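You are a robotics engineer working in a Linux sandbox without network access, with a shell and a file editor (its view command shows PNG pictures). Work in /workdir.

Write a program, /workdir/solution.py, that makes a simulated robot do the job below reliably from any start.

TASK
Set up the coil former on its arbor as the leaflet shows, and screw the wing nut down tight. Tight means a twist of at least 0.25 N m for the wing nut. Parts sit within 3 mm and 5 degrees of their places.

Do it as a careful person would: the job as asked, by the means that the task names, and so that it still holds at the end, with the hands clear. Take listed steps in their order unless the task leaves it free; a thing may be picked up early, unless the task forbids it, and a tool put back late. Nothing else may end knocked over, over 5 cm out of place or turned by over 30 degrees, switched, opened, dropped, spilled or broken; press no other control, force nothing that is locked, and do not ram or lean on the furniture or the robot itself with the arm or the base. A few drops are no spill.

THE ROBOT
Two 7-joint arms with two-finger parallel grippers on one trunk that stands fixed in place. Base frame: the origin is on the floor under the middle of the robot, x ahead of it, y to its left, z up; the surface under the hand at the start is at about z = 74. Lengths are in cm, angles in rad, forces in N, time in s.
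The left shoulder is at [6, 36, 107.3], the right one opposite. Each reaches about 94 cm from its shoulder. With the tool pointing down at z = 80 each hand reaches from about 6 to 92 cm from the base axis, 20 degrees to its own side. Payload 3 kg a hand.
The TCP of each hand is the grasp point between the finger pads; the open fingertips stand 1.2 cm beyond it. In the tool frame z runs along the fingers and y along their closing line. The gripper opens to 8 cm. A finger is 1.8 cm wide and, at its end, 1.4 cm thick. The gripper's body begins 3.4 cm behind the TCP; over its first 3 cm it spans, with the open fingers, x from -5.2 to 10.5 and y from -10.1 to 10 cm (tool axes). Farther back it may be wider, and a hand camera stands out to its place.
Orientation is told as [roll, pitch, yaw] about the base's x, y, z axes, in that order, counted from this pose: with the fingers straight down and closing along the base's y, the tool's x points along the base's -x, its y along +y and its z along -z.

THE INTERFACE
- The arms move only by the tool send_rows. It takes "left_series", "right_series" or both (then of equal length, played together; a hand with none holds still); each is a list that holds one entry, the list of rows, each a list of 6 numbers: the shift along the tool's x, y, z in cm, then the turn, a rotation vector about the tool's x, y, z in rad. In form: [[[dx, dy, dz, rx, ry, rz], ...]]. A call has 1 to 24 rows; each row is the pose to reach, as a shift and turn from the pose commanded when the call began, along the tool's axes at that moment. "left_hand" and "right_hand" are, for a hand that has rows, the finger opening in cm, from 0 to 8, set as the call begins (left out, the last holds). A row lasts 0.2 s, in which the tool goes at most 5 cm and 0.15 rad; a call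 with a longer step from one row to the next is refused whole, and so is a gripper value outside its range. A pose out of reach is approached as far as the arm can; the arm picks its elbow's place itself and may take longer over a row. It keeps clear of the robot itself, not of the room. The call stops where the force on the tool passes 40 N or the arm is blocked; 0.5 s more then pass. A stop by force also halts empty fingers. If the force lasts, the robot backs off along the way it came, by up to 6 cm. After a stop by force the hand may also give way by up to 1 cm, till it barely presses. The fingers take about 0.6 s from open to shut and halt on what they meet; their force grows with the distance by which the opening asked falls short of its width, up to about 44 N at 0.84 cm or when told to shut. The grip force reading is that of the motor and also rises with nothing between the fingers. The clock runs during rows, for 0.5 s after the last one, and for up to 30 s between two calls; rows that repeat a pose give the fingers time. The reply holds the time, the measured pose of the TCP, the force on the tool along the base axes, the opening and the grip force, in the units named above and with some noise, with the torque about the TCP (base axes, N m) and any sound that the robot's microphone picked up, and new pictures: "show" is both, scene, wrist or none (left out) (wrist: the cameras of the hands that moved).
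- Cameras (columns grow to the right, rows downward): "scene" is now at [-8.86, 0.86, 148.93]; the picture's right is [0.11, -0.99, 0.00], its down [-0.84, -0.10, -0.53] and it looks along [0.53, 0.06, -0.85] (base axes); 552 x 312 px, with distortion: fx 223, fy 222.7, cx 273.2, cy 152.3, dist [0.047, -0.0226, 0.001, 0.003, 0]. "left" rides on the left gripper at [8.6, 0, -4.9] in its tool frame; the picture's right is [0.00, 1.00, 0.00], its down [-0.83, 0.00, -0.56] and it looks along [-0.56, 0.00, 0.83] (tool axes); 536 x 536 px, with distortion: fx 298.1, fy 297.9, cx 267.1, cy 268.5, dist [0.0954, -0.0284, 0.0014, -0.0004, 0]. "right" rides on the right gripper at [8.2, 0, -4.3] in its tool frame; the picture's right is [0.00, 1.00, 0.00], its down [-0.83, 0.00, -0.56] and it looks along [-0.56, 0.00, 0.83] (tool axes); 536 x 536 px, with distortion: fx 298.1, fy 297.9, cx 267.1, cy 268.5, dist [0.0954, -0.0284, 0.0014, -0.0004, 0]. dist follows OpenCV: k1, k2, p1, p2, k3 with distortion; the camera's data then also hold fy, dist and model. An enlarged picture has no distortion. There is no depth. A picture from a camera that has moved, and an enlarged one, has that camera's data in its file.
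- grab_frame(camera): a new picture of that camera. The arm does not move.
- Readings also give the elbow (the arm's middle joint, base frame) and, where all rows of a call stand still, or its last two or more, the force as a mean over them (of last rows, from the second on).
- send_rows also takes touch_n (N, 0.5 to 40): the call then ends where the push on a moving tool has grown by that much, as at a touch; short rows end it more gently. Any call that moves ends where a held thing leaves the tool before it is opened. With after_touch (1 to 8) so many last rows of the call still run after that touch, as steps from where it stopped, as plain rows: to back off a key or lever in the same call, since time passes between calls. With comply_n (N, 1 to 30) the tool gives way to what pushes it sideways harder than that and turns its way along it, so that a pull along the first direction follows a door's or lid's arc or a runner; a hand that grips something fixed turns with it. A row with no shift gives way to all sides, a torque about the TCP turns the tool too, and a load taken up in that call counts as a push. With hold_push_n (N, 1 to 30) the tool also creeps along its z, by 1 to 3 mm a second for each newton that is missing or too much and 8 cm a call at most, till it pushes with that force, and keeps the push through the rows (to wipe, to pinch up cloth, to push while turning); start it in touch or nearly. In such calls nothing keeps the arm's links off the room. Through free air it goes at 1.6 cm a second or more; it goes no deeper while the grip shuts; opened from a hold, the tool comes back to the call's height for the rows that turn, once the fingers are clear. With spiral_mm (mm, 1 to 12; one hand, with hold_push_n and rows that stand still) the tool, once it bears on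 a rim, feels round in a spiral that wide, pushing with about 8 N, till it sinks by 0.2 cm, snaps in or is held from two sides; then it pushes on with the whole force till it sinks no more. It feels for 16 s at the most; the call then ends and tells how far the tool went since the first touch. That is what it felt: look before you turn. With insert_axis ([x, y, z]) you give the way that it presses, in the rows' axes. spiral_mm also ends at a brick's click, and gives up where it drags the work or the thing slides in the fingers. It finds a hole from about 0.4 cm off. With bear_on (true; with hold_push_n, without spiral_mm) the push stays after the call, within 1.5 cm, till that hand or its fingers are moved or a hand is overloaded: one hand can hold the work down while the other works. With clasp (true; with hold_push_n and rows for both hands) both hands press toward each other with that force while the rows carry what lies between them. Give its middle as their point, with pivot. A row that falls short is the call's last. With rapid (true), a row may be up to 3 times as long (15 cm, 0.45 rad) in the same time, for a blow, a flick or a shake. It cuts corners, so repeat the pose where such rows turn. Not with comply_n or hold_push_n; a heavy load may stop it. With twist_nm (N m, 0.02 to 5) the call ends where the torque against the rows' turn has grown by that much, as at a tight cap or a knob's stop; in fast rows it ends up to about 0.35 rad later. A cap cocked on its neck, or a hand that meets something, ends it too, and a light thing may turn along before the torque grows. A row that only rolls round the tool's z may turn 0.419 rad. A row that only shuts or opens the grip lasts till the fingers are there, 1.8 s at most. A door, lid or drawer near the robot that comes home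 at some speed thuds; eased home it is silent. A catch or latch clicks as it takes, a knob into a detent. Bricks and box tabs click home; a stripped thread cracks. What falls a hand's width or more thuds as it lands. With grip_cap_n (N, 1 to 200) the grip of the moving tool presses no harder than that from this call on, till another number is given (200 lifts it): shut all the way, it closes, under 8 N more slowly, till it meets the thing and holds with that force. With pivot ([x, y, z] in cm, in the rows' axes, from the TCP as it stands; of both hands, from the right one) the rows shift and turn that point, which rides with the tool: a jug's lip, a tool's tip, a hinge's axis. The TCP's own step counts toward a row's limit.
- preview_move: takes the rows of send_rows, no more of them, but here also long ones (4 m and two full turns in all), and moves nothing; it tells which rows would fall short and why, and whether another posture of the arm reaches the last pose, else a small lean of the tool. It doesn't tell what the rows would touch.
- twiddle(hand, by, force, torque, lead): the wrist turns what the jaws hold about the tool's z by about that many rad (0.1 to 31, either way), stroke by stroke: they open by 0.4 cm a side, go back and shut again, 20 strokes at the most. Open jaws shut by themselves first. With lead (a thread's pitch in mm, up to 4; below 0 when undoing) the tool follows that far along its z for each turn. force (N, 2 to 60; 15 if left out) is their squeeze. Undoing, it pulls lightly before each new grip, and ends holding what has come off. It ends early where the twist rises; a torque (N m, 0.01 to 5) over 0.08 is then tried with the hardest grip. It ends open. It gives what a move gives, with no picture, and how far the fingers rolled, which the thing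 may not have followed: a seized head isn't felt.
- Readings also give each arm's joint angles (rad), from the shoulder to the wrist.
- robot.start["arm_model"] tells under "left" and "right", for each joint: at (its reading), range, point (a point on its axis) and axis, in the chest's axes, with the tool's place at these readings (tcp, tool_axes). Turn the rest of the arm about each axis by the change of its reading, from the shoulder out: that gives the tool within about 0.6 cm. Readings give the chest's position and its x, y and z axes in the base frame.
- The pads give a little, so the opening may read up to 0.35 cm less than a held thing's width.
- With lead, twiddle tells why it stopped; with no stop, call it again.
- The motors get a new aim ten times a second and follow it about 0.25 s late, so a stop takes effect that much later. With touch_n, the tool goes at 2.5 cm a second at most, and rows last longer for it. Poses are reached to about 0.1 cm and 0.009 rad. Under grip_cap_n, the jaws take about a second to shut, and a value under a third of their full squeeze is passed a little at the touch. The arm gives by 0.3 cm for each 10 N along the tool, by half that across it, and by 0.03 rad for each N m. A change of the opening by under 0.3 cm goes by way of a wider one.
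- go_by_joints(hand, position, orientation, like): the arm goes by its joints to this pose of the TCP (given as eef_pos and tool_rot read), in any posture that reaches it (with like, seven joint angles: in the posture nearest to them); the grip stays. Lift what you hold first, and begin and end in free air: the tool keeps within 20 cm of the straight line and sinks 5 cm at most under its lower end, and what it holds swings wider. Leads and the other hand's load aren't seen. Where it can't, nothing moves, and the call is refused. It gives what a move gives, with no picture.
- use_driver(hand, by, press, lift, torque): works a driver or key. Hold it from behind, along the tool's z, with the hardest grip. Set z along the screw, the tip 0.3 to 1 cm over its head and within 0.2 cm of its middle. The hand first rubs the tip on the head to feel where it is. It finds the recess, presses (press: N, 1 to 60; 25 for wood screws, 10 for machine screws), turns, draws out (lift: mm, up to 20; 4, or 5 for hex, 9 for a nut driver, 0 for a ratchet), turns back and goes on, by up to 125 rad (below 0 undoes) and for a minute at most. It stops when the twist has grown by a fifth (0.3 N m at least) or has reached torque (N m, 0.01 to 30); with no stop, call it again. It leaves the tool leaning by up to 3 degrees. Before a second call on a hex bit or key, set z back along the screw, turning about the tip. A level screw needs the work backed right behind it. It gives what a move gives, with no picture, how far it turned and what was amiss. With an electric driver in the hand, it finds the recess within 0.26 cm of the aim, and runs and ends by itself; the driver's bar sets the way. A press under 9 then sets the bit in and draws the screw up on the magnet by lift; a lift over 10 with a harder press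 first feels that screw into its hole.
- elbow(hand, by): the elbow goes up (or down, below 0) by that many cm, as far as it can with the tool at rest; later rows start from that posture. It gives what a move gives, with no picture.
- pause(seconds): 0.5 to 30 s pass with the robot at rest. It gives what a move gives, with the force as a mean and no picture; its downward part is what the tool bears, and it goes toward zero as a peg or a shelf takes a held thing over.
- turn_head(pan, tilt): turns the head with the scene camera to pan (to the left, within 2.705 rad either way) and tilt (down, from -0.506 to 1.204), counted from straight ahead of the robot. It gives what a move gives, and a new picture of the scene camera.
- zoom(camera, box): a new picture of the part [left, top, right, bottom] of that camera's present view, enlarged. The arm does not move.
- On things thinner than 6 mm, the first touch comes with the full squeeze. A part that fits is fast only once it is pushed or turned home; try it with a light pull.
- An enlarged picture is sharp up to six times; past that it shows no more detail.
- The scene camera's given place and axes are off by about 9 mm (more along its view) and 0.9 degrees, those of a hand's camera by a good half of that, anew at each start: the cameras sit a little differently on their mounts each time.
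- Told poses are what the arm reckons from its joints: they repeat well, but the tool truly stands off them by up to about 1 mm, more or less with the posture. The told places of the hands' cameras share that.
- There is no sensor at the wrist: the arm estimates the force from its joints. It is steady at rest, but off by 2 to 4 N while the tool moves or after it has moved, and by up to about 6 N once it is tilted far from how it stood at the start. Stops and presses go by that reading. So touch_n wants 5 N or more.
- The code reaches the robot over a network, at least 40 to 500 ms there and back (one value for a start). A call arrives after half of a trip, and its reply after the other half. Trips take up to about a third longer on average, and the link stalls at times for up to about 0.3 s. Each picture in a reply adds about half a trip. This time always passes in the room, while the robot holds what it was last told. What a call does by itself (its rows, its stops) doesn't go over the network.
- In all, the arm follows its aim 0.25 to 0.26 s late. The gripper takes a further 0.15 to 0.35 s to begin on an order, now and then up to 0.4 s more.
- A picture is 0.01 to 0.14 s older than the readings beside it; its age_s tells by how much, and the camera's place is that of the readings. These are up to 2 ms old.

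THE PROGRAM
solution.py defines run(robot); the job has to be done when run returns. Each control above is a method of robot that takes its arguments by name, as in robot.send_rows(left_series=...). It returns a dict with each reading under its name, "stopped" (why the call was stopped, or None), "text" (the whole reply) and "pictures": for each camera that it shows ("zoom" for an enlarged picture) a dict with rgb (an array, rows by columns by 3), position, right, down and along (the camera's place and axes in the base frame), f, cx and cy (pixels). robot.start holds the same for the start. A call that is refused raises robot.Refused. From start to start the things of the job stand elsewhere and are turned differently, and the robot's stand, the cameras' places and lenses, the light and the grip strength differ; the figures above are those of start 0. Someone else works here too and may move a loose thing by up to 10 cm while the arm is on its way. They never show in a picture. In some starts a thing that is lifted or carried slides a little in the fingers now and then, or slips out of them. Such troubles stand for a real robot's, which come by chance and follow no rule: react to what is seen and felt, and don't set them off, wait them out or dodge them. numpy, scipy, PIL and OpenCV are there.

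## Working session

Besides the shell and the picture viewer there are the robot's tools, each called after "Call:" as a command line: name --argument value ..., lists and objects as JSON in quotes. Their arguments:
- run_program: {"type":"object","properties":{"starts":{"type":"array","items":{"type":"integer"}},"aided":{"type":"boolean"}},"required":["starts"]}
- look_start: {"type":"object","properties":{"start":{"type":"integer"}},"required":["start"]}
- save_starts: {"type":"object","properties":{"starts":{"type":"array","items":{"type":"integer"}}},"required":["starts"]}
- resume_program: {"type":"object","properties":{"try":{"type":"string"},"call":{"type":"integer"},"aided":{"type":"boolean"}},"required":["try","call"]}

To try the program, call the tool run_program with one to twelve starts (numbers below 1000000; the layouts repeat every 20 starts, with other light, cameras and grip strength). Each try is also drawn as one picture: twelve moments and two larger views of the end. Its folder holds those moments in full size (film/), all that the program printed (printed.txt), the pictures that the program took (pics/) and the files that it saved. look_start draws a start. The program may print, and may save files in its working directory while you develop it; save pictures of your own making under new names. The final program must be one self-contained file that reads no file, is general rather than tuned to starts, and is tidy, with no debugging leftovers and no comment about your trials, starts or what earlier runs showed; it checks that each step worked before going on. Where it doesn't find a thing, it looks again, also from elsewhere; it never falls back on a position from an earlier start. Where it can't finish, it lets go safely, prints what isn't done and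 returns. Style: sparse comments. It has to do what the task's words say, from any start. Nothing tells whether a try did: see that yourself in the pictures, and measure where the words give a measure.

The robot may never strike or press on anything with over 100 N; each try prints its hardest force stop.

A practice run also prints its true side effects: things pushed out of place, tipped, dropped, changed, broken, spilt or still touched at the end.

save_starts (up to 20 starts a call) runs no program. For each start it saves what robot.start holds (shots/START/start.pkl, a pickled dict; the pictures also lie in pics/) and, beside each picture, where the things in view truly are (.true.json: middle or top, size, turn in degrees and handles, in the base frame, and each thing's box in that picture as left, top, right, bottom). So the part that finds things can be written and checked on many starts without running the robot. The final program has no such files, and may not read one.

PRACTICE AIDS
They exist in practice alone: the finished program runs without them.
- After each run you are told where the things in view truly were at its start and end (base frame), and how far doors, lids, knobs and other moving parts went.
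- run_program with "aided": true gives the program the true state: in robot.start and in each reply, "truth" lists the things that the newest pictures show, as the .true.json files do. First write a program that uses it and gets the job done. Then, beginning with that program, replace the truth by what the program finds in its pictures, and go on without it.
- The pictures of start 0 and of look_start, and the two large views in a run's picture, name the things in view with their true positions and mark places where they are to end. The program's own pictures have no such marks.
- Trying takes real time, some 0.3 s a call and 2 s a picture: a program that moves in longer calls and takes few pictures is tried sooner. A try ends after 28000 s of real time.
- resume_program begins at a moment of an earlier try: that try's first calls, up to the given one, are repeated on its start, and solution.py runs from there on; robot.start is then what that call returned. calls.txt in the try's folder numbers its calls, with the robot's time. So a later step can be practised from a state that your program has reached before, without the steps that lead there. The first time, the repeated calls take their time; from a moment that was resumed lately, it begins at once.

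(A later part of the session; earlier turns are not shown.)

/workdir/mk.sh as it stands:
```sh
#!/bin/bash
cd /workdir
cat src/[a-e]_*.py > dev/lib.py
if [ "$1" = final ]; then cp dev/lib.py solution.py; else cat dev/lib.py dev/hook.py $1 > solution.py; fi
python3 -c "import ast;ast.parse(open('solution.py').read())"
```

```bash
cd /workdir && cat src/e_job.py
```

```text
# ---------------------------------------------------------------- the job

class Job(Workplace):
    """The steps of the job, and the ways to get a part back that has slipped or been moved."""

    # planning

    def seat(self, arm):
        """The arbor's pose, end for end if that spares the wrist."""
        return min((self.arbor @ level(0, 0, 0, yaw) for yaw in (0, np.pi)),
                   key=lambda S: abs(wrap(yaw_of(S) - arm.midway(S[:3, 3]))))

    def plans(self, part, step, to_fit):
        """Ways to take a part at this step (with to_fit, on to the arbor), the best first: arm, path, grasp."""
        points, queue = self.obstacles(step, part), []
        reach = {arm: arm.strain(self.seat(arm) @ tool((0, 0, PIN_TOP), 0)) * to_fit for arm in self.arms}
        for k, (arm, grasp) in enumerate(itertools.product(self.arms, grasps(part, to_fit))):
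            T = part.pose @ grasp.approach
            strain = max(arm.strain(T), arm.strain(shifted(T, 0, 0, 14)), reach[arm])
            if strain < 1:
                whim = self.chance.uniform(0, 0.4 * np.clip(self.setbacks - 1, 0, 4))
                cost = grasp.cost + max(strain, 4 * strain - 2.55) + 0.4 * (arm is not self.arm) + whim
                heapq.heappush(queue, (cost, k, False, arm, grasp))
        while queue:
            cost, k, checked, arm, grasp = heapq.heappop(queue)
            T = part.pose @ grasp.approach
            if checked:
                yield arm, [T], grasp
                continue
            room = self.room(arm, T, grasp.opening, points)
            if room > 0.35 and all(self.room(arm, shifted(T, 0, 0, z), grasp.opening, points) > 0.35 for z in (3, 6)):
                heapq.heappush(queue, (cost + 2 * max(0, 1 - room), k, True, arm, grasp))

    def free_spots(self, part):
        """Places of bare bench in front of the arbor, the nearest first."""
        points = self.obstacles(self.built)
        around = corners([disc(d, 0, 0) for d in np.arange(2, part.shape.length + 9, 2)])
        spots = [self.arbor @ level(x, y, 0, 0) for x in range(-24, 25, 3) for y in range(-6, -25, -3)]
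        gaps = [np.linalg.norm(points[:, :2] - spot[:2, 3], axis=1).min() - part.shape.length / 2 for spot in spots]
        for spot, gap in sorted(zip(spots, gaps), key=lambda entry: apart(entry[0], part.pose) - 3 * min(entry[1], 4)):
            if gap > 1 and apart(spot, self.arbor) > 12 and self.on_stage(put(spot, around)[None]).mean() > 0.95:
                yield spot

    def outlook(self, part, points):
        """By cm of a part's shift over the bench: the toll for passing there, and that from there into the open."""
        flat = level(*part.middle[:2], self.arbor[2, 3], yaw_of(part.pose))
        shifts = np.dstack(np.meshgrid(np.arange(-SLIDE, SLIDE + 1), np.arange(-SLIDE, SLIDE + 1), 0, indexing="ij"))
        places, P = flat[:3, 3] + shifts, put(inv(flat), points[points[:, 2] < BENCH + 2][::3])
        gap = np.array([part.shape.body.aside(P - row[:, None]).min(axis=1) for row in shifts @ flat[:3, :3]])
        front = -put(inv(self.foot), places)[..., 1]
        gap = np.minimum(gap, front - np.ptp(part.points @ self.foot[:3, 1]) / 2) - (part.shape is NUT)
        out = np.linalg.norm(places - self.arbor[:3, 3], axis=2)
        toll = 1 + 4 * np.maximum(-gap, 0) + 9 * (1 - self.on_stage(places)) * (front > 6)
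        ahead = toll + 3 * (np.maximum(2.8 - gap, 0) + np.maximum(13 - out, 0) + np.maximum(9 - front, 0))
        for k in range(2 * SLIDE):
            step = cv2.getStructuringElement(cv2.MORPH_CROSS if k % 2 else cv2.MORPH_RECT, (3, 3))
            ahead = np.minimum(ahead, cv2.erode(ahead, step) + toll)
        return toll, ahead

    def contacts(self, part, heading):
        """Where a fingertip may start to move a part: the point, whether it presses on top, and how well it serves."""
        P, side, floor = part.points - part.middle, np.cross(UP, heading), self.arbor[2, 3] - part.middle[2]
        top, steep = P[:, 2].max(), abs(part.pose[2, 2]) < 0.5
        for z, share in itertools.product((floor + 0.2, floor + 1.25, max(top - 0.8, floor + 0.6)), (0, 0.3, -0.3)):
            aside = share * np.ptp(P @ side)
            met = P[(P[:, 2] > z + 0.2) & (np.abs(P @ side - aside) < 0.7)]
            if len(met):
                topples = steep * (z > 0) * abs(heading @ part.pose[:3, 2])
                start = part.middle + aside * side + ((met @ heading).min() - 1.9) * heading + z * UP
                yield start, False, 5 * topples - 10 * abs(share) - 0.5 * (z - floor)
        if part.shape is not NUT and tilt_of(part.pose) < 0.6:
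            merit = -4 if part.shape.tint is WOOD else 1
            for x, y in itertools.product(part.shape.length * np.array([0, 0.18, -0.18, 0.36, -0.36]), (0, 1, -1)):
                start = np.array([x, y * (part.shape.width / 2 - 0.8), part.shape.height])
                if part.shape.body.aside(start) < -0.4:
                    yield put(part.pose, start) + 1.7 * tilt_of(part.pose) * UP, True, merit - 0.2 * abs(x) - 0.5 * abs(y)

    def shoves(self, part):
        """Ways to slide a part toward the open with a fingertip, the best first: arm, path, opening, pressing."""
        points, queue = self.obstacles(self.built, part), []
        toll, ahead = self.outlook(part, points)
        around = np.vstack([points, part.points])
        for angle in yaw_of(self.arbor) + np.arange(16) * np.pi / 8:
            steps = np.outer(np.arange(11), (np.cos(angle), np.sin(angle), 0))
            cells = tuple(steps[:, :2].round().astype(int).T + SLIDE)
            gains = ahead[SLIDE, SLIDE] - ahead[cells] - 0.5 * (np.cumsum(toll[cells]) - toll[SLIDE, SLIDE])
            gains[:3] = -99
            for start, pressing, merit in self.contacts(part, steps[1]):
                for yaw, pitch, roll, finger in self.chance.uniform((0, -0.45, -0.5, -1.5), (7, 0.9, 0.5, 1.5), (300, 4)):
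                    finger = 0 if pressing else 4.7 * round(finger)
                    roll *= 0.2 if finger else abs(2 * roll)
                    worth = gains + merit - abs(pitch) - 2 * abs(roll) - abs(np.sin(2 * (yaw - angle))) * (not pressing)
                    if worth.max() > -2:
                        queue.append((-worth.max(), len(queue), worth, steps, start, pressing, finger, (yaw, pitch, roll)))
        heapq.heapify(queue)
        while queue:
            _, k, worth, *way = heapq.heappop(queue)
            if worth is None:
                yield way
                continue
            steps, start, pressing, finger, angles = way
            T, opening = tool(start, *angles) @ frame((0, finger, -FINGERTIP)), 8 * bool(finger)
            T = shifted(T, 0, 0, np.abs(T[2, :2]) @ (0.9, 0.7 if finger else 1.4))
            if all(self.room(self.arm, shifted(T, 0, 0, z), opening, points if pressing else around) > 0.3 for z in (0, 3, 6)):
                arm = min(self.arms, key=lambda arm: max(arm.strain(T), 0.8) + 0.05 * (arm is not self.arm))
                path = [shifted(T, *step) for step in steps[:worth.argmax() + 1]]
                path = list(itertools.takewhile(lambda S: arm.strain(S) < 0.97 and self.room(arm, S, opening, points) > 0.3, path))
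                if worth[:len(path)].max(initial=-9) > -2:
                    heapq.heappush(queue, (-worth[:len(path)].max(), k, None, arm, path, opening, pressing))

    def feasible(self, ways):
        """The first way that its arm can follow, or None. An arm that keeps falling short is passed over."""
        misses = []
        for arm, path, *rest in itertools.islice(ways, 200):
            if misses.count(arm) < 5:
                if self.able(arm, shifted(path[0], 0, 0, 14), path[0], path[-1]):
                    return arm, path, *rest
                misses.append(arm)

    def way_out(self, part):
        """The shift that takes a part out from under the stack."""
        points = np.vstack([thing.points for thing in self.stack(self.built)])
        away = unit((part.middle - self.arbor[:3, 3]) * (1, 1, 0)) * (part.middle[2] < BENCH + FLANGE)
        for out in range(6):
            if all(part.gap(points - out * away - z * UP) > -0.1 for z in np.arange(0.8, 9, 0.4)):
                break
        return out * away

    # handling

    def pick(self, part, to_fit):
        """Takes a part. Tells whether there was a way to."""
        way = self.feasible(self.plans(part, self.built, to_fit))
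        if way is None:
            return False
        arm, (T,), grasp = way
        arm.travel(shifted(T, 0, 0, 7), OVER, grasp.opening)
        if not self.confirm(part, 1.0):
            raise Trouble(f"the {part.shape.name} is not where it was")
        T = part.pose @ grasp.approach
        if self.room(arm, T, grasp.opening, self.obstacles(self.built, part)) < 0.15:
            raise Trouble(f"there is no room to take the {part.shape.name}")
        near = shifted(T, *(2 * part.pose[:3, :3] @ grasp.lead_in))
        arm.go(shifted(near, 0, 0, 3), 1.5)
        way = arm.line(arm.pose, near, 0.5) + arm.line(near, T, 0.5)
        if arm.follow(way, touch_n=9) and arm.pose[2, 3] > T[2, 3] + 0.3:
            self.loose.remove(part)
            raise Trouble(f"the hand met something over the {part.shape.name}")
        if not part.askew and not self.confirm(part, 0.5):
            raise Trouble(f"the {part.shape.name} is not where it was")
        self.loose.remove(part)
        if abs(arm.grip(0) - grasp.span + 0.1) > 0.4:
            arm.grip(grasp.opening)
            raise Trouble(f"the fingers missed the {part.shape.name}")
        self.load, out = Part(part.shape, grasp.held), self.way_out(part)
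        if out.any():
            arm.go(shifted(arm.pose, *(out + 0.2 * UP)), 0.5, touch_n=15)
        return True

    def carry(self, goal):
        """Takes the load to a pose, no higher above the bench than the things on the way ask for."""
        arm, shape = self.arm, self.load.shape
        points = self.obstacles(self.built)

        def lowest(T):
            near = apart(T, self.arbor) < 6 + shape.length / 2 and apart(goal, self.arbor) < 3
            for z in np.arange(goal[2, 3] if near else BENCH + 3, OVER + 3, 0.5):
                S = shifted(T, 0, 0, z - T[2, 3])
                load = Part(shape, S @ self.load.pose)
                if (load.gap(points) > 0.9 and load.points[:, 2].min() > BENCH + 1.5
                        and (near or self.room(arm, S, arm.opening, points) > 1.2)):
                    return z
            return OVER + 3

        way = [arm.pose, *arm.line(arm.pose, goal, 3.0)]
        heights = np.maximum([lowest(T) for T in way], np.r_[arm.pose[2, 3], np.zeros(len(way) - 2), goal[2, 3]])
        heights = np.minimum(np.maximum.accumulate(heights), np.maximum.accumulate(heights[::-1])[::-1])
        marks = [arm.pose]
        for k, z in enumerate(np.maximum(heights[:-1], heights[1:])):
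            marks += [shifted(T, 0, 0, z - T[2, 3]) for T in way[k:k + 2]]
        legs = [(a, b) for a, b in zip(marks, marks[1:] + [goal]) if np.abs(a - b).max() > 1e-6]
        stopped = arm.follow([T for a, b in legs for T in arm.line(a, b, 3.1, 0.14)])
        if arm.opening < 0.8:
            raise Trouble(f"the {shape.name} slipped out of the fingers")
        arm.arrive(goal, stopped)

    def release(self):
        self.arm.grip(min(8.0, self.arm.opening + 1.2))
        self.load = None
        self.arm.rise(OVER, 2.0)

    def lay_down(self):
        """Sets the load on bare bench, as near upright as the hand can, and looks how it has come to lie."""
        arm, shape, held = self.arm, self.load.shape, self.load.pose
        pitch, tilt = righting(shape, held)
        if shape is NUT and abs(tilt) > 0.7:
            pitch = np.clip(pitch + tilt - np.copysign(np.pi / 2, tilt), *PITCHES)
        lows = np.vstack([put(held, shape.cloud), corners(fingers(arm.opening))])
        points, step = self.obstacles(self.built), LEAFLET_ORDER.index(shape, self.built)
        yaws = arm.angles(arm.pose)[0] + np.pi / 4 * np.array([0, 1, -1, 2, -2, 3, -3, 4])
        for spot in itertools.islice(self.free_spots(Part(shape, arm.pose @ held)), 25):
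            for yaw in yaws:
                T = tool((0, 0, 0), yaw, pitch)
                T[:3, 3] = spot[:3, 3] - np.r_[put(T @ held, shape.middle)[:2], put(T, lows)[:, 2].min()]
                flat = Part(shape, spot @ level(0, 0, 0, yaw_of(T @ held) - yaw_of(spot)))
                if (arm.strain(T) < 0.9 and self.room(arm, shifted(T, 0, 0, 0.2), 8, points) > 0.5
                        and any(self.plans(flat, step, True)) and arm.reaches(T, shifted(T, 0, 0, 13))):
                    self.carry(shifted(T, 0, 0, 1.5))
                    arm.go(T, 0.3, touch_n=7)
                    self.release()
                    return self.examine(shape, flat.middle, [flat.pose])
        raise Trouble(f"there is no free place for the {shape.name}")

    def nudge(self, part):
        """Slides a part that cannot be grasped. Tells whether there was a way to."""
        way = self.feasible(self.shoves(part))
        if way is None:
            return False
        arm, path, opening, pressing = way
        shift = path[-1][:3, 3] - path[0][:3, 3]
        arm.travel(shifted(path[0], 0, 0, 11), OVER, opening)
        self.loose.remove(part)
        if arm.go(shifted(path[0], 0, 0, 1.0 * pressing), 0.5, touch_n=9):
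            raise Trouble(f"the hand met something by the {part.shape.name}")
        if pressing:
            arm.lift(-2.2, 0.25, touch_n=7)
            arm.go(shifted(arm.pose, *shift), 0.46, hold_push_n=6, insert_axis=(-arm.pose[2, :3]).tolist())
        else:
            arm.go(path[-1], 0.46, touch_n=12)
            arm.go(shifted(arm.pose, *(-0.4 * unit(shift))), 0.5)
        arm.rise(OVER, 2.0)
        return True

    def relocate(self, part):
        """Moves a part to where it can be taken. Tells whether there was a way to."""
        if self.pick(part, False):
            self.lay_down()
            return True
        return self.nudge(part)

    def in_the_way(self, due):
        """The parts to move before the one that is due: those askew, then those that the fingers could not get at."""
        for part in sorted(self.loose, key=lambda part: (not part.askew, -part.middle[2] * part.askew)):
            step = LEAFLET_ORDER.index(part.shape, self.built)
            if part.askew and part is not due:
                yield part
            elif (part.askew or self.height(part.pose) < 1) and not any(self.plans(part, step, True)):
                yield part
            elif part.askew:
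                return

    # building

    def bring_over(self, seat, aside):
        """Holds the load level just over the stud."""
        self.carry(shifted(seat, 0, 0, STUD_TOP + 1.2) @ inv(self.load.pose))
        self.in_hand()
        if self.load.shape in (COLLAR, NUT):
            seat = level(*seat[:3, 3], yaw_of(self.arm.pose @ self.load.pose))
        goal = seat @ level(*aside[:2], STUD_TOP + 0.6, aside[2]) @ inv(self.load.pose)
        if self.arm.go(goal, 0.5, touch_n=15):
            raise Trouble(f"the {self.load.shape.name} met something over the stud")
        self.arm.line_up(goal)

    def nearest_seat(self, low, high):
        """The load's pose at the arbor's foot that asks the least turn of a hand between these turns of the wrist."""
        arm, middle = self.arm, self.arm.midway(self.arbor[:3, 3])
        now, ahead = arm.angles(arm.pose)[0], yaw_of(arm.pose @ self.load.pose) - arm.angles(arm.pose)[0]
        if self.load.shape in (COLLAR, NUT):
            return level(*self.arbor[:3, 3], np.clip(now, middle + low, middle + high) + ahead)
        yaws = [middle + wrap(yaw_of(self.arbor) + flip - ahead - middle) for flip in (0, np.pi)]
        yaws = [yaw for yaw in yaws if low < yaw - middle < high]
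        return level(*self.arbor[:3, 3], min(yaws, key=lambda yaw: abs(yaw - now)) + ahead)

    def slip_on(self):
        """Lowers the load over stud and pins as far as the hand can follow, and lets it slide home."""
        arm, shape = self.arm, self.load.shape
        for aside in [(0, 0, 0), (0, 0, 0), (0.15, 0, 0), (-0.15, 0, 0), (0, 0.15, 0.03), (0, -0.15, -0.03)]:
            self.bring_over(self.nearest_seat(-2.0, 2.0), aside)
            start = self.height(arm.pose @ self.load.pose)
            end = max(SEATS[self.built] + 0.05, start - self.height(arm.pose) + STUD_TOP - PALM_GAP)
            arm.lift(end - start, 0.3, touch_n=18)
            if arm.opening < 0.8 or self.height(arm.pose @ self.load.pose) < max(end + 0.35, PIN_TOP - 1.0):
                return self.release()
        raise Trouble(f"the {shape.name} would not go on the arbor")

    def check_step(self):
        """Counts the step as done only if its part is seen in its seat."""
        shape, seat = LEAFLET_ORDER[self.built], SEATS[self.built]
        self.arm.grip(8, rows=2)
        T = self.on_stud(seat, [0])
        if T is not None and self.seated(shape, T, 0.2):
            self.built += 1
        else:
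            self.examine(shape, self.stack_top(), [shifted(self.arbor, 0, 0, seat)])

    def start_nut(self):
        """Sets the nut on the stud and gives it its first turn under a light push."""
        arm, middle = self.arm, self.arm.midway(self.arbor[:3, 3])
        for aside in [(0, 0, 0), (0, 0, 0), (0.15, 0, 0), (-0.15, 0, 0), (0, 0.15, 0), (0, -0.15, 0)]:
            self.bring_over(self.nearest_seat(-0.2, 2.0), aside)
            arm.lift(THREAD_TOP - 0.3 - self.height(arm.pose @ self.load.pose), 0.15, touch_n=9)
            if arm.opening < 0.8:
                raise Trouble("the wing nut slipped out of the fingers")
            if self.height(arm.pose @ self.load.pose) < STUD_TOP:
                self.load = None
                return arm.twist(min(3.5, arm.angles(arm.pose)[0] - middle + 2.3), 0.25, hold_push_n=4, twist_nm=0.3)
        raise Trouble("the wing nut would not go on the stud")

    def screw_down(self, height):
        """Turns the nut by half turns, gripping it anew where it is seen, till it bears on the collar."""
        arm, middle, seat = self.arm, self.arm.midway(self.arbor[:3, 3]), SEATS[-1]
        heights = []
        while len(heights) < 5 or heights[-5] > heights[-1] + 0.12:
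            arm.grip(6.5)
            nut = self.on_stud(height, ANY_YAW)
            if nut is None:
                raise Trouble("the wing nut is not on the stud")
            height, yaw = self.height(nut), middle + 1 + wrap(yaw_of(nut) - middle - 1, np.pi)
            heights.append(height)
            arm.twist(arm.angles(arm.pose)[0] - yaw, 0.3)
            arm.line_up(tool([*nut[:2, 3], self.arbor[2, 3] + max(height, seat) + 1.5], yaw))
            if abs(arm.grip(0) - NUT.width) > 0.4:
                raise Trouble("the fingers missed the wing nut")
            push = {"hold_push_n": 4} if height > THREAD_TOP - 0.05 else {"pitch": THREAD_PITCH}
            if arm.twist(yaw - middle + np.pi / 2, 0.25 if height > seat + 0.25 else 0.13, twist_nm=0.3, **push):
                if height > seat + 0.4:
                    arm.twist(-min(1.5, middle + 2.6 - arm.angles(arm.pose)[0]), 0.15, THREAD_PITCH)
                elif self.tighten():
                    self.built += 1
                    return
        raise Trouble("the wing nut does not run down")

    def tighten(self):
        """Turns on in small steps. Tells whether the twist that goes when the fingers let go was enough."""
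        arm = self.arm
        for _ in range(10):
            if arm.torque[2] > TIGHT + 0.15:
                break
            arm.twist(0.02, 0.008)
        twist = arm.mean_twist()
        arm.grip(6.5)
        twist -= arm.mean_twist()
        print(f"The wing nut took a twist of {twist:.2f} N m.")
        return twist > TIGHT - 0.15

    def advance(self):
        """Fits the next part, or first moves one that lies askew or out of the fingers' reach."""
        shape = LEAFLET_ORDER[self.built]
        parts = sorted(self.lying(shape), key=lambda part: (not part.askew, apart(part.pose, self.arbor)))
        first = parts[0]
        if shape is NUT and apart(first.pose, self.arbor) < 0.3 and tilt_of(first.pose) < 0.15:
            self.loose.remove(first)
            self.use(min(self.arms, key=lambda arm: np.linalg.norm(arm.shoulder - first.middle)))
            self.arm.travel(self.seat(self.arm) @ tool((0, 0, self.height(first.pose) + 2.5), 0), OVER, 6.5)
            return self.screw_down(self.height(first.pose))
        if any(self.relocate(part) for part in self.in_the_way(first)):
            return
        if not any(self.pick(part, True) for part in ([first] if first.askew else parts)):
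            near = sorted(self.loose, key=lambda part: apart(part.pose, first.pose))
            if any(self.relocate(part) for part in near[:3] if apart(part.pose, first.pose) < 12):
                return
            raise Trouble(f"the {shape.name} is out of reach")
        if shape is NUT:
            self.start_nut()
            self.screw_down(THREAD_TOP)
        else:
            self.slip_on()
            self.check_step()

    def free_hand(self):
        """Lays down what the hand still carries, or lets go of what is fixed, and draws back."""
        if self.load is not None and self.arm.grip(0) > 0.8:
            self.lay_down()
        elif self.load is None and self.arm.opening < 3:
            self.arm.grip(self.arm.opening + 1.2)
        self.load = None
        self.arm.rise(OVER, 2.0)

    def get_bearings(self):
        self.free_hand()
        if self.arbor is None:
            self.find_arbor()
        if self.stage is None:
            for arm in self.arms:
                self.use(arm)
            self.take_stock()
        self.search()

    def build(self):
        troubled = True
        while self.built < len(LEAFLET_ORDER) and self.setbacks < PATIENCE:
            step = self.built
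            try:
                if troubled or self.missing():
                    self.get_bearings()
                    troubled = False
                if self.built == step:
                    self.advance()
            except (Trouble, self.robot.Refused) as trouble:
                print(f"Trouble: {trouble}.")
                self.setbacks += troubled
                troubled = True
            self.setbacks = 0 if self.built > step else self.setbacks + 1

    def withdraw(self):
        """Leaves both hands empty and clear of the work."""
        try:
            self.free_hand()
        except (Trouble, self.robot.Refused):
            self.arm.lift(BENCH + 1.5 - self.arm.pose[2, 3], 0.5, touch_n=7)
            self.release()
        for arm in self.arms:
            arm.park()


def run(robot):
    job = Job(robot)
    try:
        job.build()
    finally:
        job.withdraw()
    left = [shape.name for shape in LEAFLET_ORDER[job.built:]]
    print("Not done: " + ", ".join(left) + "." if left else "Done: the former is built and the wing nut is tight.")
```

```bash
cd /workdir && cat dev/hook.py; cat dev/tr.py
```

```text
# ---- dev hooks
import pickle as _pk, time as _tm, traceback as _tb, sys as _sys
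np.set_printoptions(precision=3, suppress=True, linewidth=220)
cv2.setNumThreads(1)
_out = open('trace.txt', 'w', buffering=1)
_print = print
_DROP, _SALT, _MAXCALLS, _MAXWALL = 0.0, 0, 1100, 3000
_t0 = _tm.time()


def print(*a, **k):
    _print(*a, file=_out, **k)
    if _sys._getframe(1).f_code.co_name in ('run', 'build', 'tighten'):
        _print(*a, **k)


_N = {'former cheek': 'cheek', 'large former block': 'large block', 'small former block': 'small block', 'clamp collar': 'collar', 'wing nut': 'wing nut'}
_state = {'n': 0, 'calls': 0, 'truth': None, 'job': None, 'dropped': set(), 'rng': None}


def _overlay(view, shape, T):
    im = view.picture['rgb'][..., ::-1].copy()
    P, _, _ = view.edges(shape, T)
    if len(P):
        for u in view.project(put(T, P)):
            cv2.circle(im, (int(round(u[0] * 16)), int(round(u[1] * 16))), 10, (255, 255, 0), -1, cv2.LINE_AA, 4)
    return im


def _rel(T):
    job = _state['job']
    if job is None or job.arbor is None:
        return f'{T[:3, 3]} yaw {yaw_of(T):.3f}'
    Q = inv(job.arbor) @ T
    return f'{np.round(Q[:3, 3], 2)} yaw {yaw_of(Q):.2f} tilt {tilt_of(Q):.2f}'


def _err(shape, S):
    near = [t for t in (_state['truth'] or []) if _N.get(t['name']) == shape.name]
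    if not near:
        return ''
    c = put(S, np.array([0, 0, 1.2 if shape is NUT else shape.height / 2]))
    t = min(near, key=lambda t: np.linalg.norm(c - t['centre']))
    return f" err {np.round(c - t['centre'], 2)} yaw {np.degrees(wrap(yaw_of(S) - np.radians(t['yaw']), np.pi)):.1f} tt {t['tilt']}"


def _note(view, shape, T, S, support):
    _state['n'] += 1
    who = _sys._getframe(2)
    while who.f_code.co_name in ('<genexpr>', '<listcomp>', '<lambda>'):
        who = who.f_back
    name = f"f{_state['n']:03d}_{who.f_code.co_name}_{shape.name.split()[0]}"
    cv2.imwrite(name + '.jpg', _overlay(view, shape, S))
    print(f"    {name} sup {support:.2f} {_rel(S)} moved {np.round((inv(T) @ S)[:3, 3], 2)}{_err(shape, S)}")


_best_fit, _sighting, _hunt, _fit = best_fit, sighting, hunt, fit


def best_fit(view, shape, guesses, *a):
    S, support = _best_fit(view, shape, guesses, *a)
    _note(view, shape, guesses[len(guesses) // 2], S, support)
    return S, support


def sighting(view, T):
    S, support = _sighting(view, T)
    _note(view, ARBOR, T, S, support)
    return S, support


def hunt(views, shape, near, chance):
    _state['views'], _state['fits'], _state['near'] = views, [], near
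    return _hunt(views, shape, near, chance)


def fit(views, shape, T, *a):
    r = _fit(views, shape, T, *a)
    if len(views) > 1:
        _state['fits'].append(r)
    return r


def _dump(v):
    return dict(picture=v.picture, pose=v.pose, bench=v.bench, blinds=[(b.name, B, None if b.tint else float(b.solids[0].middle[1] - 0.7) * 2) for b, B in v.blinds])


_examine = Workplace.examine


def _examine2(self, shape, point, guesses=()):
    _state['views'], _state['fits'] = None, []
    built = self.built
    ok = _examine(self, shape, point, guesses)
    if _state['views']:
        _state['n'] += 1
        name = f"f{_state['n']:03d}_examine_{shape.name.split()[0]}"
        S, support = max(_state['fits'], key=lambda e: e[1], default=(np.eye(4), 0))
        cv2.imwrite(name + '.jpg', np.hstack([_overlay(v, shape, S) for v in _state['views']]))
        print(f"EXAMINE {name} {ok} sup {[round(f[1], 2) for f in _state['fits']]} {_rel(S)}{_err(shape, S)}")
        _pk.dump(dict(views=[_dump(v) for v in _state['views']], shape=shape.name, near=_state['near'], S=S, ok=ok, built=built, arbor=self.arbor, foot=self.foot,
                      truth=_state['truth'], loose=[(p.shape.name, p.pose, p.askew) for p in self.loose], rests=[p.pose for p in self.rests]), open(name + '.pkl', 'wb'))
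    return ok


Workplace.examine = _examine2
_strays = Workplace.strays


def _strays2(self, view, middle, shape):
    _state['n'] += 1
    name = f"f{_state['n']:03d}_strays_{shape.name.split()[0]}"
    u = unexplained(view, shape)
    cv2.imwrite(name + '.jpg', np.hstack([view.picture['rgb'][..., ::-1], np.uint8(255 * np.dstack([u, u, np.maximum(u, 0.3 * (1 - self.stage))]))]))
    r = list(_strays(self, view, middle, shape))
    print('  ', name, [np.round(put(inv(self.arbor), p)[:2], 1) for p in r])
    return r


Workplace.strays = _strays2
_calibrate = calibrate


def calibrate(views, sightings, arbor):
    r = _calibrate(views, sightings, arbor)
    print('  calibrated', r[0][:3, 3], f'{yaw_of(r[0]):.4f}', r[1], f'{r[2]:.2f}')
    return r


_follow = Arm.follow


def _follow2(self, poses, opening=None, **options):
    job = _state['job']
    if _DROP and _sys._getframe(1).f_code.co_name == 'carry' and _sys._getframe(2).f_code.co_name == 'bring_over' and job.built not in _state['dropped']:
        _state['dropped'].add(job.built)
        if _state['rng'].random() < _DROP:
            far = np.array([apart(T, poses[-1]) for T in poses])
            ks = np.flatnonzero((far < 11) & (far > 0.5))
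            k = max(1, int(_state['rng'].choice(ks)) - 2) if len(ks) and _state['rng'].random() < 0.6 else len(poses) - 1
            if k == len(poses) - 1:
                poses = poses[:-1] + [shifted(poses[-1], *_state['rng'].normal(0, 0.3, 2), 0) @ frame(R=spin(0, _state['rng'].normal(0, 0.1), 0))] * 2
                k += 1
            if _follow(self, poses[:k]) is None:
                _follow(self, poses[k:k + 3], min(8, self.opening + 1.5))
                print('TESTDROP', job.load.shape.name, _rel(self.pose))
                self.grip(0)
            return 'dropped'
    return _follow(self, poses, opening, **options)


Arm.follow = _follow2


class _Robot:
    def __init__(self, robot):
        self._r = robot
        self.start, self.Refused = robot.start, robot.Refused

    def __getattr__(self, name):
        def call(**k):
            _state['calls'] += 1
            if _state['calls'] > _MAXCALLS or _tm.time() - _t0 > _MAXWALL:
                print('Not finished: dev guard')
                raise SystemExit
            r = getattr(self._r, name)(**k)
            if r.get('truth') and r.get('pictures'):
                _state['truth'] = r['truth']
            if name in ('send_rows', 'twiddle', 'pause', 'go_by_joints'):
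                job = _state['job']
                side = 'left' if 'left_series' in k or k.get('hand') == 'left' else job.arm.side if name == 'pause' else 'right'
                o = {a: b for a, b in k.items() if not a.endswith('series')}
                T = tool(r[side + '_eef_pos'], *r[side + '_tool_rot'][::-1])
                p = put(inv(job.arbor), T[:3, 3]) if job and job.arbor is not None else T[:3, 3]
                print(f"  #{_state['calls']} t{r['time']} {side[0]} n{len(k.get(side + '_series', [[]])[0])} {o or ''} -> {np.round(p, 2)} {r[side + '_tool_rot']} F{r[side + '_wrist_force']} Mz {r[side + '_ft_torque'][2]} w{r[side + '_grip_width']} g{r[side + '_gripper_force']} q3 {r[side + '_joint angles'][2]:.1f}" + (' UNWIND' if name == 'go_by_joints' else ''),
                      ('STOP ' + str(r['stopped'])) if r['stopped'] else '', [l for l in r['text'].split('\n') if 'sound' in l.lower() or 'heard' in l.lower()] or '')
            if name == 'preview_move' and 'fall short' in r['text']:
                print('  preview', r['text'][:200].replace('\n', ' '))
            return r
        return call


def _trace(cls, name):
    f = getattr(cls, name)

    def g(self, *a, **k):
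        _state['job'] = self
        print(name, *[getattr(x, 'side', None) or getattr(x, 'name', None) or getattr(getattr(x, 'shape', None), 'name', '') for x in a], f'(built {self.built} wall {_tm.time() - _t0:.0f})')
        return f(self, *a, **k)
    setattr(cls, name, g)


for _n in ('get_bearings', 'take_stock', 'search', 'pick', 'lay_down', 'nudge', 'relocate', 'slip_on', 'check_step', 'start_nut', 'screw_down', 'tighten', 'withdraw'):
    _trace(Job, _n)

_run = run


def run(robot):
    _state['rng'] = np.random.default_rng([_SALT, int(abs(robot.start['pictures']['scene']['rgb'][::7, ::7].astype(int).sum()))])
    try:
        _run(_Robot(robot))
    except SystemExit:
        pass
    finally:
        _print('cpu', _tm.process_time(), 'wall', _tm.time() - _t0, file=_out)
#!/usr/bin/env python3
"""tr.py RUNDIR [from_call to_call] : compact trace"""
import sys,re
L=open(sys.argv[1]+'/trace.txt').read().split('\n')
if len(sys.argv)>2:
    a,b=int(sys.argv[2]),int(sys.argv[3]); n=0; out=[]
    for l in L:
        m=re.match(r'  #(\d+)',l)
        if m: n=int(m.group(1))
        if a<=n<=b:
            l=l.replace('the commanded pose','').replace("'",'').replace('right_hand','h').replace('left_hand','h').replace('grip_cap_n: 200, ','').replace('stopped in ','').replace('; is now the measured one','').replace('the force on the tool changed by as much as was asked','touch')
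            out.append(re.sub(r'  +',' ',l)[:190])
    print('\n'.join(out[:int(sys.argv[4]) if len(sys.argv)>4 else 60]))
else:
    n=0; print('==',sys.argv[1])
    for l in L:
        m=re.match(r'  #(\d+)',l)
        if m: n=int(m.group(1))
        if 'STOP' in l and 'twist' not in l and 'as much as' not in l or 'heard' in l or 'UNWIND' in l:
            print(re.sub(r'\{.*\}|t[\d.]+ |\[[^\]]*\] F.*STOP stopped in|; the commanded.*|\(\w+ hand\)','',l)[:130])
        elif re.match(r'Trouble|nudge|lay_down|Not|Done|cpu|Traceback|  preview|EXAMINE|TESTDROP|The wing',l) and 'slipped out' not in l: print(f'#{n}',re.sub(r'  +',' ',l).replace('EXAMINE ','').replace('_examine','')[:170])
```

```bash
cd /workdir && cat > dev/drop.py <<'E'
_DROP = 0.6
_MAXCALLS, _MAXWALL = 1500, 4500
E
./mk.sh dev/drop.py && rm -rf src_v5 && cp -r src src_v5 && cat src/b_vision.py
```

```text
# ---------------------------------------------------------------- vision

class View:
    """A picture with its camera. `fix` is the camera's shift and turn on its mount, in its own axes;
    `blinds` are the known things, which hide others; `bench` is the bench's tint."""

    def __init__(self, picture, fix=np.zeros(6), blinds=(), bench=None):
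        self.picture, self.blinds = picture, list(blinds)
        self.image = cv2.GaussianBlur(picture["rgb"].astype(np.float32), (0, 0), 0.7)
        self.size = np.array(self.image.shape[1::-1])
        steps = np.linalg.norm(self.image[::3, 1:] - self.image[::3, :-1], axis=2)
        self.faint = max(4.0, 3.0 * np.percentile(steps, 40))
        axes = np.array([picture["right"], picture["down"], picture["along"]]).T
        u, _, v = np.linalg.svd(axes)
        self.told = frame(picture["position"], u @ v)
        self.bench = bench_tint(self.image) if bench is None else bench
        self.fields = {}
        self.mount(fix)

    def mount(self, fix):
        self.pose = self.told @ frame(fix[:3], spin(*fix[3:]))
        self.eye = self.pose[:3, 3]

    def project(self, P):
        p = self.picture
        q = (P - self.eye) @ self.pose[:3, :3]
        depth = np.maximum(q[..., 2], 0.5)
        x, y = q[..., 0] / depth, q[..., 1] / depth
        if p.get("dist") is not None:
            k1, k2, p1, p2, k3 = p["dist"]
            r = np.minimum(x * x + y * y, 2.2)
            gain = 1 + r * (k1 + r * (k2 + r * k3))
            x, y = x * gain + 2 * p1 * x * y + p2 * (r + 2 * x * x), y * gain + p1 * (r + 2 * y * y) + 2 * p2 * x * y
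        return np.stack([p["f"] * x + p["cx"], p.get("fy", p["f"]) * y + p["cy"]], axis=-1)

    def holds(self, pixels, margin=3):
        return ((pixels > margin) & (pixels < self.size - 1 - margin)).all(axis=-1)

    def colours(self, pixels):
        return sample(self.image, pixels, cv2.BORDER_REPLICATE)

    def scale(self, point):
        return self.picture["f"] / max(1.0, (point - self.eye) @ self.pose[:3, 2])

    def edges(self, shape, T):
        """The shape's edges that show in this picture, and their share of all that face the camera."""
        P, tangents = shape.edges(put(inv(T), self.eye))
        world = put(T, P)
        seen = self.holds(self.project(world))
        for other, S in self.blinds:
            seen &= ~other.hides(put(inv(S), world), put(inv(S), self.eye))
        return P[seen], tangents[seen], seen.mean() if len(seen) else 0.0

    def across(self, P, tangents):
        pixels = self.project(P)
        ways = unit(self.project(P + 0.01 * tangents) - pixels)
        return pixels, ways, ways[:, ::-1] * (-1, 1)

    def match(self, P, tangents, reach):
        """For each point the nearest edge across its line: pixel, normal, strength."""
        pixels, ways, normals = self.across(P, tangents)
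        span = np.ceil(2.2 * reach + 2)
        offsets = np.arange(-span, span + 0.1, 0.5)
        lines = pixels[:, None] + offsets[:, None] * normals[:, None]
        profile = sum(self.colours(lines + k * ways[:, None]) for k in (-1.5, 0, 1.5)) / 3
        slope = np.linalg.norm(profile[:, 2:] - profile[:, :-2], axis=2)
        offsets = offsets[1:-1]
        strength = slope ** 2 / (slope ** 2 + self.faint ** 2)
        strength[:, 1:-1] *= (slope[:, 1:-1] >= slope[:, 2:]) & (slope[:, 1:-1] > slope[:, :-2])
        strength[:, [0, -1]] = 0
        rows = np.arange(len(P))
        best = np.clip((strength * np.exp(-0.5 * (offsets / reach) ** 2)).argmax(axis=1), 1, len(offsets) - 2)
        a, b, c = (slope[rows, best + k] for k in (-1, 0, 1))
        offset = offsets[best] + np.clip(0.25 * (a - c) / np.minimum(a - 2 * b + c, -1e-6), -0.5, 0.5)
        return pixels + offset[:, None] * normals, normals, strength[rows, best]

    def support(self, P, tangents):
        """How well the picture bears these edges out, from 0 to 1."""
        if len(P) < 12:
            return 0.0
        slack = max(0.8, 0.03 * self.scale(P.mean(axis=0)))
        targets, _, strength = self.match(P, tangents, slack)
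        miss = np.linalg.norm(targets - self.project(P), axis=1)
        return float(np.mean(strength * np.exp(-0.5 * (miss / slack) ** 2)))

    def field(self, blur):
        blur = round(blur * 2) / 2
        if blur not in self.fields:
            self.fields[blur] = edge_field(self.image, self.faint, blur)
        return self.fields[blur]


def sample(image, pixels, border=cv2.BORDER_CONSTANT):
    pixels = np.clip(pixels, -9, 9999).astype(np.float32)
    return cv2.remap(np.float32(image), pixels[..., 0], pixels[..., 1], cv2.INTER_LINEAR, borderMode=border)


def edge_field(image, faint, blur):
    """Edge directions with the angle doubled, so that clutter cancels out."""
    gx, gy = (cv2.Sobel(image, cv2.CV_32F, dx, 1 - dx, scale=0.125) for dx in (1, 0))
    xx, yy, xy = (gx * gx).sum(axis=2), (gy * gy).sum(axis=2), (gx * gy).sum(axis=2)
    field = np.dstack([xx - yy, 2 * xy]) / (xx + yy + np.float32(faint) ** 2)[..., None]
    return cv2.GaussianBlur(field, (0, 0), blur)


def doubled(normals):
    x, y = normals[..., 0], normals[..., 1]
    return np.stack([x * x - y * y, 2 * x * y], axis=-1)


def tints(colours):
    logs = np.log(colours + 4)
    return logs[..., 1:2] - logs[..., ::2]


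def likeness(tint, kind):
    return np.exp(-0.5 * (((tint - kind[:2]) / kind[2:]) ** 2).sum(axis=-1))


def bench_tint(image):
    tint = tints(image[::4, ::4]).reshape(-1, 2)
    green = (tint.sum(axis=1) > 0.17) & (tint.min(axis=1) > -0.03) & (image[::4, ::4, 1].ravel() > 45)
    return np.median(tint[green], axis=0) if green.sum() > 200 else np.array([0.12, 0.16])


def bare(view, slack):
    return np.linalg.norm(tints(view.image) - view.bench, axis=2) < slack


def bench_likeness(tint):
    return np.clip((tint[..., 0] + 0.13) / 0.07, 0, 1) * np.clip((tint[..., 1] + 0.2) / 0.08, 0, 1)


def slide(view, shape, T, reach):
    """Shifts a pose across the line of sight to where its edges fit the picture best."""
    P, tangents, _ = view.edges(shape, T)
    if len(P) < 12:
        return T, 0.0
    pixels, _, normals = view.across(put(T, P[::2]), tangents[::2] @ T[:3, :3].T)
    scale = view.scale(T[:3, 3])
    step = max(1.0, reach * scale / 22)
    shifts = np.stack(np.meshgrid(*[np.arange(-reach * scale, reach * scale + 0.1, step)] * 2), -1).reshape(-1, 2)
    found = sample(view.field(max(1.0, step)), pixels[None] + shifts[:, None])
    scores = (found * doubled(normals)).sum(axis=2).mean(axis=1)
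    return shifted(T, *(view.pose[:3, :2] @ shifts[scores.argmax()] / scale)), scores.max()


def settle(residuals, x, leeway, reach):
    """Robust Gauss-Newton steps. `residuals(x)` gives pixels and weights; x is held near 0 by `leeway`."""
    for _ in range(2):
        r, weights = residuals(x)
        J = np.array([(residuals(x + 1e-4 * e)[0] - r) / 1e-4 for e in np.eye(len(x))]).T
        w = 0.1 * weights / (1 + (r / (0.7 * reach)) ** 2) ** 2
        x = x - np.linalg.solve(J.T @ (J * w[:, None]) + np.diag(leeway ** -2.0), J.T @ (w * r) + x / leeway ** 2)
    return x


def moved(T, x):
    return frame(T[:3, 3] + T[:3, :3] @ x[:3], T[:3, :3] @ spin(*x[3:6]))


def fit(views, shape, T, leeway, start=None, reach=0.25):
    """Fits a pose near T (`leeway` along and about its own axes) to the edges; gives it and its support."""
    leeway = np.maximum(leeway, 1e-4)
    offset = np.eye(4) if start is None else inv(T) @ start
    x = np.r_[offset[:3, 3], spin_of(offset[:3, :3])]
    for k, share in enumerate((1, 0.7, 0.45, 0.3, 0.2, 0.14, 0.1)):
        now = moved(T, x)
        if k in (0, 3):
            seen = [(view, *view.edges(shape, now)[:2]) for view in views]
            seen = [entry for entry in seen if len(entry[1]) >= 12]
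        if not seen:
            return T, 0.0
        pixels = max(0.9, max(0.03, reach * share) * views[0].scale(now[:3, 3]))
        matches = [view.match(put(now, P), tangents @ now[:3, :3].T, pixels) for view, P, tangents in seen]

        def residuals(x):
            S = moved(T, x)
            return (np.concatenate([((view.project(put(S, P)) - m[0]) * m[1]).sum(axis=1)
                                    for (view, P, _), m in zip(seen, matches)]),
                    np.concatenate([m[2] for m in matches]))

        x = settle(residuals, x, leeway, pixels)
    now = moved(T, x)
    return now, float(np.mean([view.support(put(now, P), t @ now[:3, :3].T) for view, P, t in seen]))


def best_fit(view, shape, guesses, reach, leeway):
    """The pose that fits the picture best, from the guesses slid at their heights; with its support."""
    def onto_level(guess):
        T, score = slide(view, shape, guess, reach)
        ray = T[:3, 3] - view.eye
        return shifted(T, *(ray * (guess[2, 3] - T[2, 3]) / ray[2])), score

    ranked = sorted(map(onto_level, guesses), key=lambda found: -found[1])
    leeway = np.array(leeway) * (1, 1, 1, 1, 1, shape is not COLLAR)
    return max((fit([view], shape, T, leeway) for T, _ in ranked[:4]), key=lambda found: found[1])


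def sighting(view, arbor):
    """The arbor's pose by one picture from a camera whose place is known only roughly; with its support."""
    ray = unit(arbor[:3, 3] - view.eye)
    start, _ = max((slide(view, ARBOR, shifted(arbor, *(depth * ray)), 2.0) for depth in (-1.2, -0.6, 0, 0.6, 1.2)),
                   key=lambda found: found[1])
    return fit([view], ARBOR, arbor, np.array([2, 2, 2, 0.02, 0.02, 0.2]), start)


def calibrate(views, sightings, arbor):
    """Fits the arbor's pose and the camera's place on its mount to pictures from several sides."""
    def unpack(x):
        for view in views:
            view.mount(x[:6])
        return frame(arbor[:3, 3] + x[6:9], spin(0, 0, x[9]) @ arbor[:3, :3])

    def residuals(x):
        S = unpack(x)
        return (np.concatenate([((view.project(put(S, P)) - m[0]) * m[1]).sum(axis=1)
                                for view, (P, _), m in zip(views, edges, matches)]),
                np.concatenate([m[2] for m in matches]))

    x = np.zeros(10)
    leeway = np.array([0.7, 0.7, 0.9, 0.012, 0.012, 0.012, 3, 3, 0.3, 0.3])
    edges = [view.edges(ARBOR, T)[:2] for view, T in zip(views, sightings)]
    for reaches in ((200, 20, 6, 3), (3, 2), (2, 1.5)):
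        matches = [view.match(put(T, P), t @ T[:3, :3].T, reaches[-1])
                   for view, (P, t), T in zip(views, edges, sightings)]
        for reach in reaches:
            x = settle(residuals, x, leeway, reach)
        S = unpack(x)
        sightings = [S] * len(views)
    return S, x[:6], float(np.mean([view.support(put(S, P), t @ S[:3, :3].T) for view, (P, t) in zip(views, edges)]))


def from_above(view, middle, span, height, cell):
    """The picture laid flat on a level plane: rows along y, columns along x."""
    steps = np.arange(-span, span + cell / 2, cell)
    X, Y = np.meshgrid(middle[0] + steps, middle[1] + steps)
    P = np.dstack([X, Y, np.full_like(X, height)])
    pixels = view.project(P)
    shown = view.holds(pixels) & ((P - view.eye) @ view.pose[:3, 2] > 1)
    return view.colours(pixels), shown, P


def proposals(view, shape, middle, span, height, count, cell=0.16):
    """Level poses where the picture is most like the shape's top face at this height, by outline and tint."""
    image, shown, P = from_above(view, middle, span + 7, height + shape.height, cell)
    tint = tints(image) - view.bench
    layers = np.dstack([edge_field(image, 1.3 * view.faint, 1.0), likeness(tint, shape.tint), bench_likeness(tint)])
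    layers = (layers * shown[..., None]).astype(np.float32)
    half = int((shape.length / 2 + 1.5) / cell)
    grid = np.dstack(np.meshgrid(*[np.arange(-half, half + 1) * cell] * 2) + (np.zeros((2 * half + 1,) * 2),))
    rims = [shape.body.ring(0, step=0.1)] + [hole.ring(0, 0.06, 0.1) for hole in shape.holes]
    rims += [s.ring(0) for s in shape.solids[-4:]] if shape is ARBOR else []
    points, tangents = (np.vstack(part) for part in zip(*rims))
    yaws = np.arange(0, np.pi, np.pi / (1 if shape in (COLLAR, NUT) else 30))
    best = np.full(shown.shape, -1.0, np.float32)
    which = np.zeros(shown.shape)
    for yaw in yaws:
        R = spin(0, 0, yaw)
        template = np.zeros((*grid.shape[:2], 4), np.float32)
        columns, rows = (np.round(points @ R.T / cell).astype(int)[:, :2] + half).T
        np.add.at(template[..., :2], (rows, columns), -doubled(tangents @ R.T) / len(points))
        side = shape.body.aside(grid @ R)
        face = (side < -0.1) & np.all([hole.aside(grid @ R) > 0.1 for hole in shape.holes], axis=0)
        around = (side > 0.4) & (side < 1.2)
        template[..., 2] = 0.4 * face / face.sum() - 0.3 * around / around.sum()
        template[..., 3] = (0.0 if shape is CHEEK else 0.2) * around / around.sum() - 0.2 * face / face.sum()
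        score = np.pad(cv2.matchTemplate(layers, template, cv2.TM_CCORR), half, constant_values=-1)
        which[score > best] = yaw
        best = np.maximum(best, score)
    best[~shown | (np.abs(P[..., :2] - middle[:2]).max(axis=2) > span)] = -1
    found = []
    while len(found) < count and best.max() > 0.3:
        k = np.unravel_index(best.argmax(), best.shape)
        found.append((level(*P[k][:2], height, which[k]), float(best[k])))
        best[np.linalg.norm(P[..., :2] - P[k][:2], axis=2) < 0.7 * shape.width] = -1
    return found


def silhouette(view, shape, T, grown=0.15):
    mask = np.zeros(view.image.shape[:2], np.uint8)
    for solid in shape.solids:
        pixels = np.clip(view.project(put(T, solid.cloud(0.6))), -5000, 5000)
        cv2.fillConvexPoly(mask, cv2.convexHull(pixels.round().astype(np.int32)), 1)
    return cv2.dilate(mask, np.ones((1 + 2 * round(grown * view.scale(T[:3, 3])),) * 2, np.uint8))


def unexplained(view, shape):
    """How far each pixel has the shape's tint while none of the view's known things accounts for it."""
    tint = tints(view.image) - view.bench
    known = np.zeros(tint.shape[:2])
    for other, T in view.blinds:
        known = np.maximum(known, silhouette(view, other, T) * (likeness(tint, other.tint) if other.tint else 1))
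    return np.clip(likeness(tint, shape.tint) - 1.3 * known, 0, 1)


class Evidence:
    """What one picture says about a part that may lie in any way."""

    def __init__(self, view, shape, near):
        self.view, self.shape, self.scale = view, shape, view.scale(near)
        self.tinted = unexplained(view, shape)
        known = np.zeros(self.tinted.shape, np.uint8)
        for other, T in view.blinds:
            for pixel in view.project(put(T, view.edges(other, T)[0])) if other.tint else ():
                cv2.circle(known, tuple(int(v) for v in pixel), round(0.13 * self.scale), 1, -1)
        edges = edge_field(view.image, view.faint, 0.5) * (1 - known * (self.tinted < 0.5))[..., None]
        self.layers = np.dstack([edges, self.tinted - bare(view, 0.09)]).astype(np.float32)
        self.blurred = None

    def blur(self, blur):
        self.blurred = cv2.GaussianBlur(self.layers, (0, 0), blur * self.scale)
        gain = 0.6 * blur * self.scale
        self.blurred[..., :2] *= gain / np.hypot(1, gain * np.linalg.norm(self.blurred[..., :2], axis=2))[..., None]

    def rate(self, places, turns):
        P, tangents, sides, shown = self.shape.sketch
        toward = np.einsum("nij,ni->nj", turns, self.view.eye - places)
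        P, tangents = P @ turns.transpose(0, 2, 1), tangents @ turns.transpose(0, 2, 1)
        pixels = self.view.project(places[:, None] + P)
        scales = self.view.picture["f"] / np.linalg.norm(toward, axis=1)[:, None, None]
        ways = (self.view.project(places[:, None] + P + 0.1 * tangents) - pixels) / (0.1 * scales)
        lines = -(sample(self.blurred, pixels)[..., :2] * doubled(ways)).sum(axis=2) - 0.15
        inside = sample(self.blurred, self.view.project(places[:, None] + 0.8 * P[:, ::3]))[..., 2]
        return 2 * (lines * shown[(toward @ sides.T).argmax(axis=1)]).mean(axis=1) + 0.4 * inside.mean(axis=1)


def hunt(views, shape, near, chance):
    """Likely poses, the best first, of a part that lies somewhere over `near`, by pictures from several sides."""
    clues = [Evidence(view, shape, near) for view in views]
    reach = 2 + shape.length / 4
    grid = chance.uniform((-reach, -reach, BENCH), (reach, reach, BENCH + 13), (30000, 3)) + near * (1, 1, 0)
    weights = np.prod([sample(cv2.GaussianBlur(clue.tinted, (0, 0), 0.25 * shape.width * clue.scale),
                              clue.view.project(grid[None]))[0] + 0.01 for clue in clues], axis=0, dtype=float) ** 1.5
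    places = grid[chance.choice(len(grid), 6000, p=weights / weights.sum())]
    slight = Rotation.from_euler("xyz", chance.normal(0, (0.25, 0.25, 9), (3000, 3)))
    turns = np.vstack([slight.as_matrix(), Rotation.from_quat(chance.normal(size=(3000, 4))).as_matrix()])

    def rate(places, turns):
        lowest = places[:, 2] + (turns[:, 2] @ shape.sketch[0].T).min(axis=1)
        return sum(clue.rate(places, turns) for clue in clues) - np.maximum(BENCH - lowest, 0)

    size = 0.2 + shape.length / 36
    for share, count in ((1, 60), (0.75, 48), (0.5, 32), (0.35, 20), (0.22, 10)):
        for clue in clues:
            clue.blur(share * size)
        scores = np.concatenate([rate(places[k:k + 1000], turns[k:k + 1000]) for k in range(0, len(places), 1000)])
        places, turns = (part[np.argsort(-scores)[:count]] for part in (places, turns))
        for _ in range(5):
            steps = chance.normal(0, share * size, (count, 24, 6)) * np.linspace(0, 1.5, 24)[:, None]
            twists = steps[..., 3:] / (0.4 * np.array([shape.width, shape.length, shape.length]) + 0.5)
            places = places[:, None] + steps[..., :3]
            turns = turns[:, None] @ Rotation.from_rotvec(twists.reshape(-1, 3)).as_matrix().reshape(count, 24, 3, 3)
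            scores = rate(places.reshape(-1, 3), turns.reshape(-1, 3, 3)).reshape(count, 24)
            places, turns, scores = (part[np.arange(count), scores.argmax(axis=1)] for part in (places, turns, scores))
    return [frame(places[k] - turns[k] @ shape.middle, turns[k]) for k in np.argsort(-scores)]


def leaflet_foot(view, arbor):
    """The line where the bench meets the bright leaflet behind the arbor; its y points into the leaflet."""
    X, Y = np.meshgrid(np.arange(-16, 16.1, 0.5), np.arange(6, 22, 0.1))
    found = []
    for turn in np.arange(-0.16, 0.161, 0.01):
        T = arbor @ level(0, 0, 0, turn)
        pixels = view.project(put(T, np.dstack([X, Y, 0 * X])))
        colours, shown = view.colours(pixels), view.holds(pixels)
        bright = np.log(colours.sum(axis=2) + 12)
        green = np.linalg.norm(tints(colours) - view.bench, axis=2) < 0.1
        steps = (np.clip((bright[6:] - bright[:-6]) / 0.4, 0, 1) * green[:-6] * shown[6:] * shown[:-6]).mean(axis=1)
        found.append((steps.max(), T @ level(0, Y[steps.argmax() + 1, 0], 0, 0)))
    score, foot = max(found, key=lambda entry: entry[0])
    return foot if score > 0.4 else None
```

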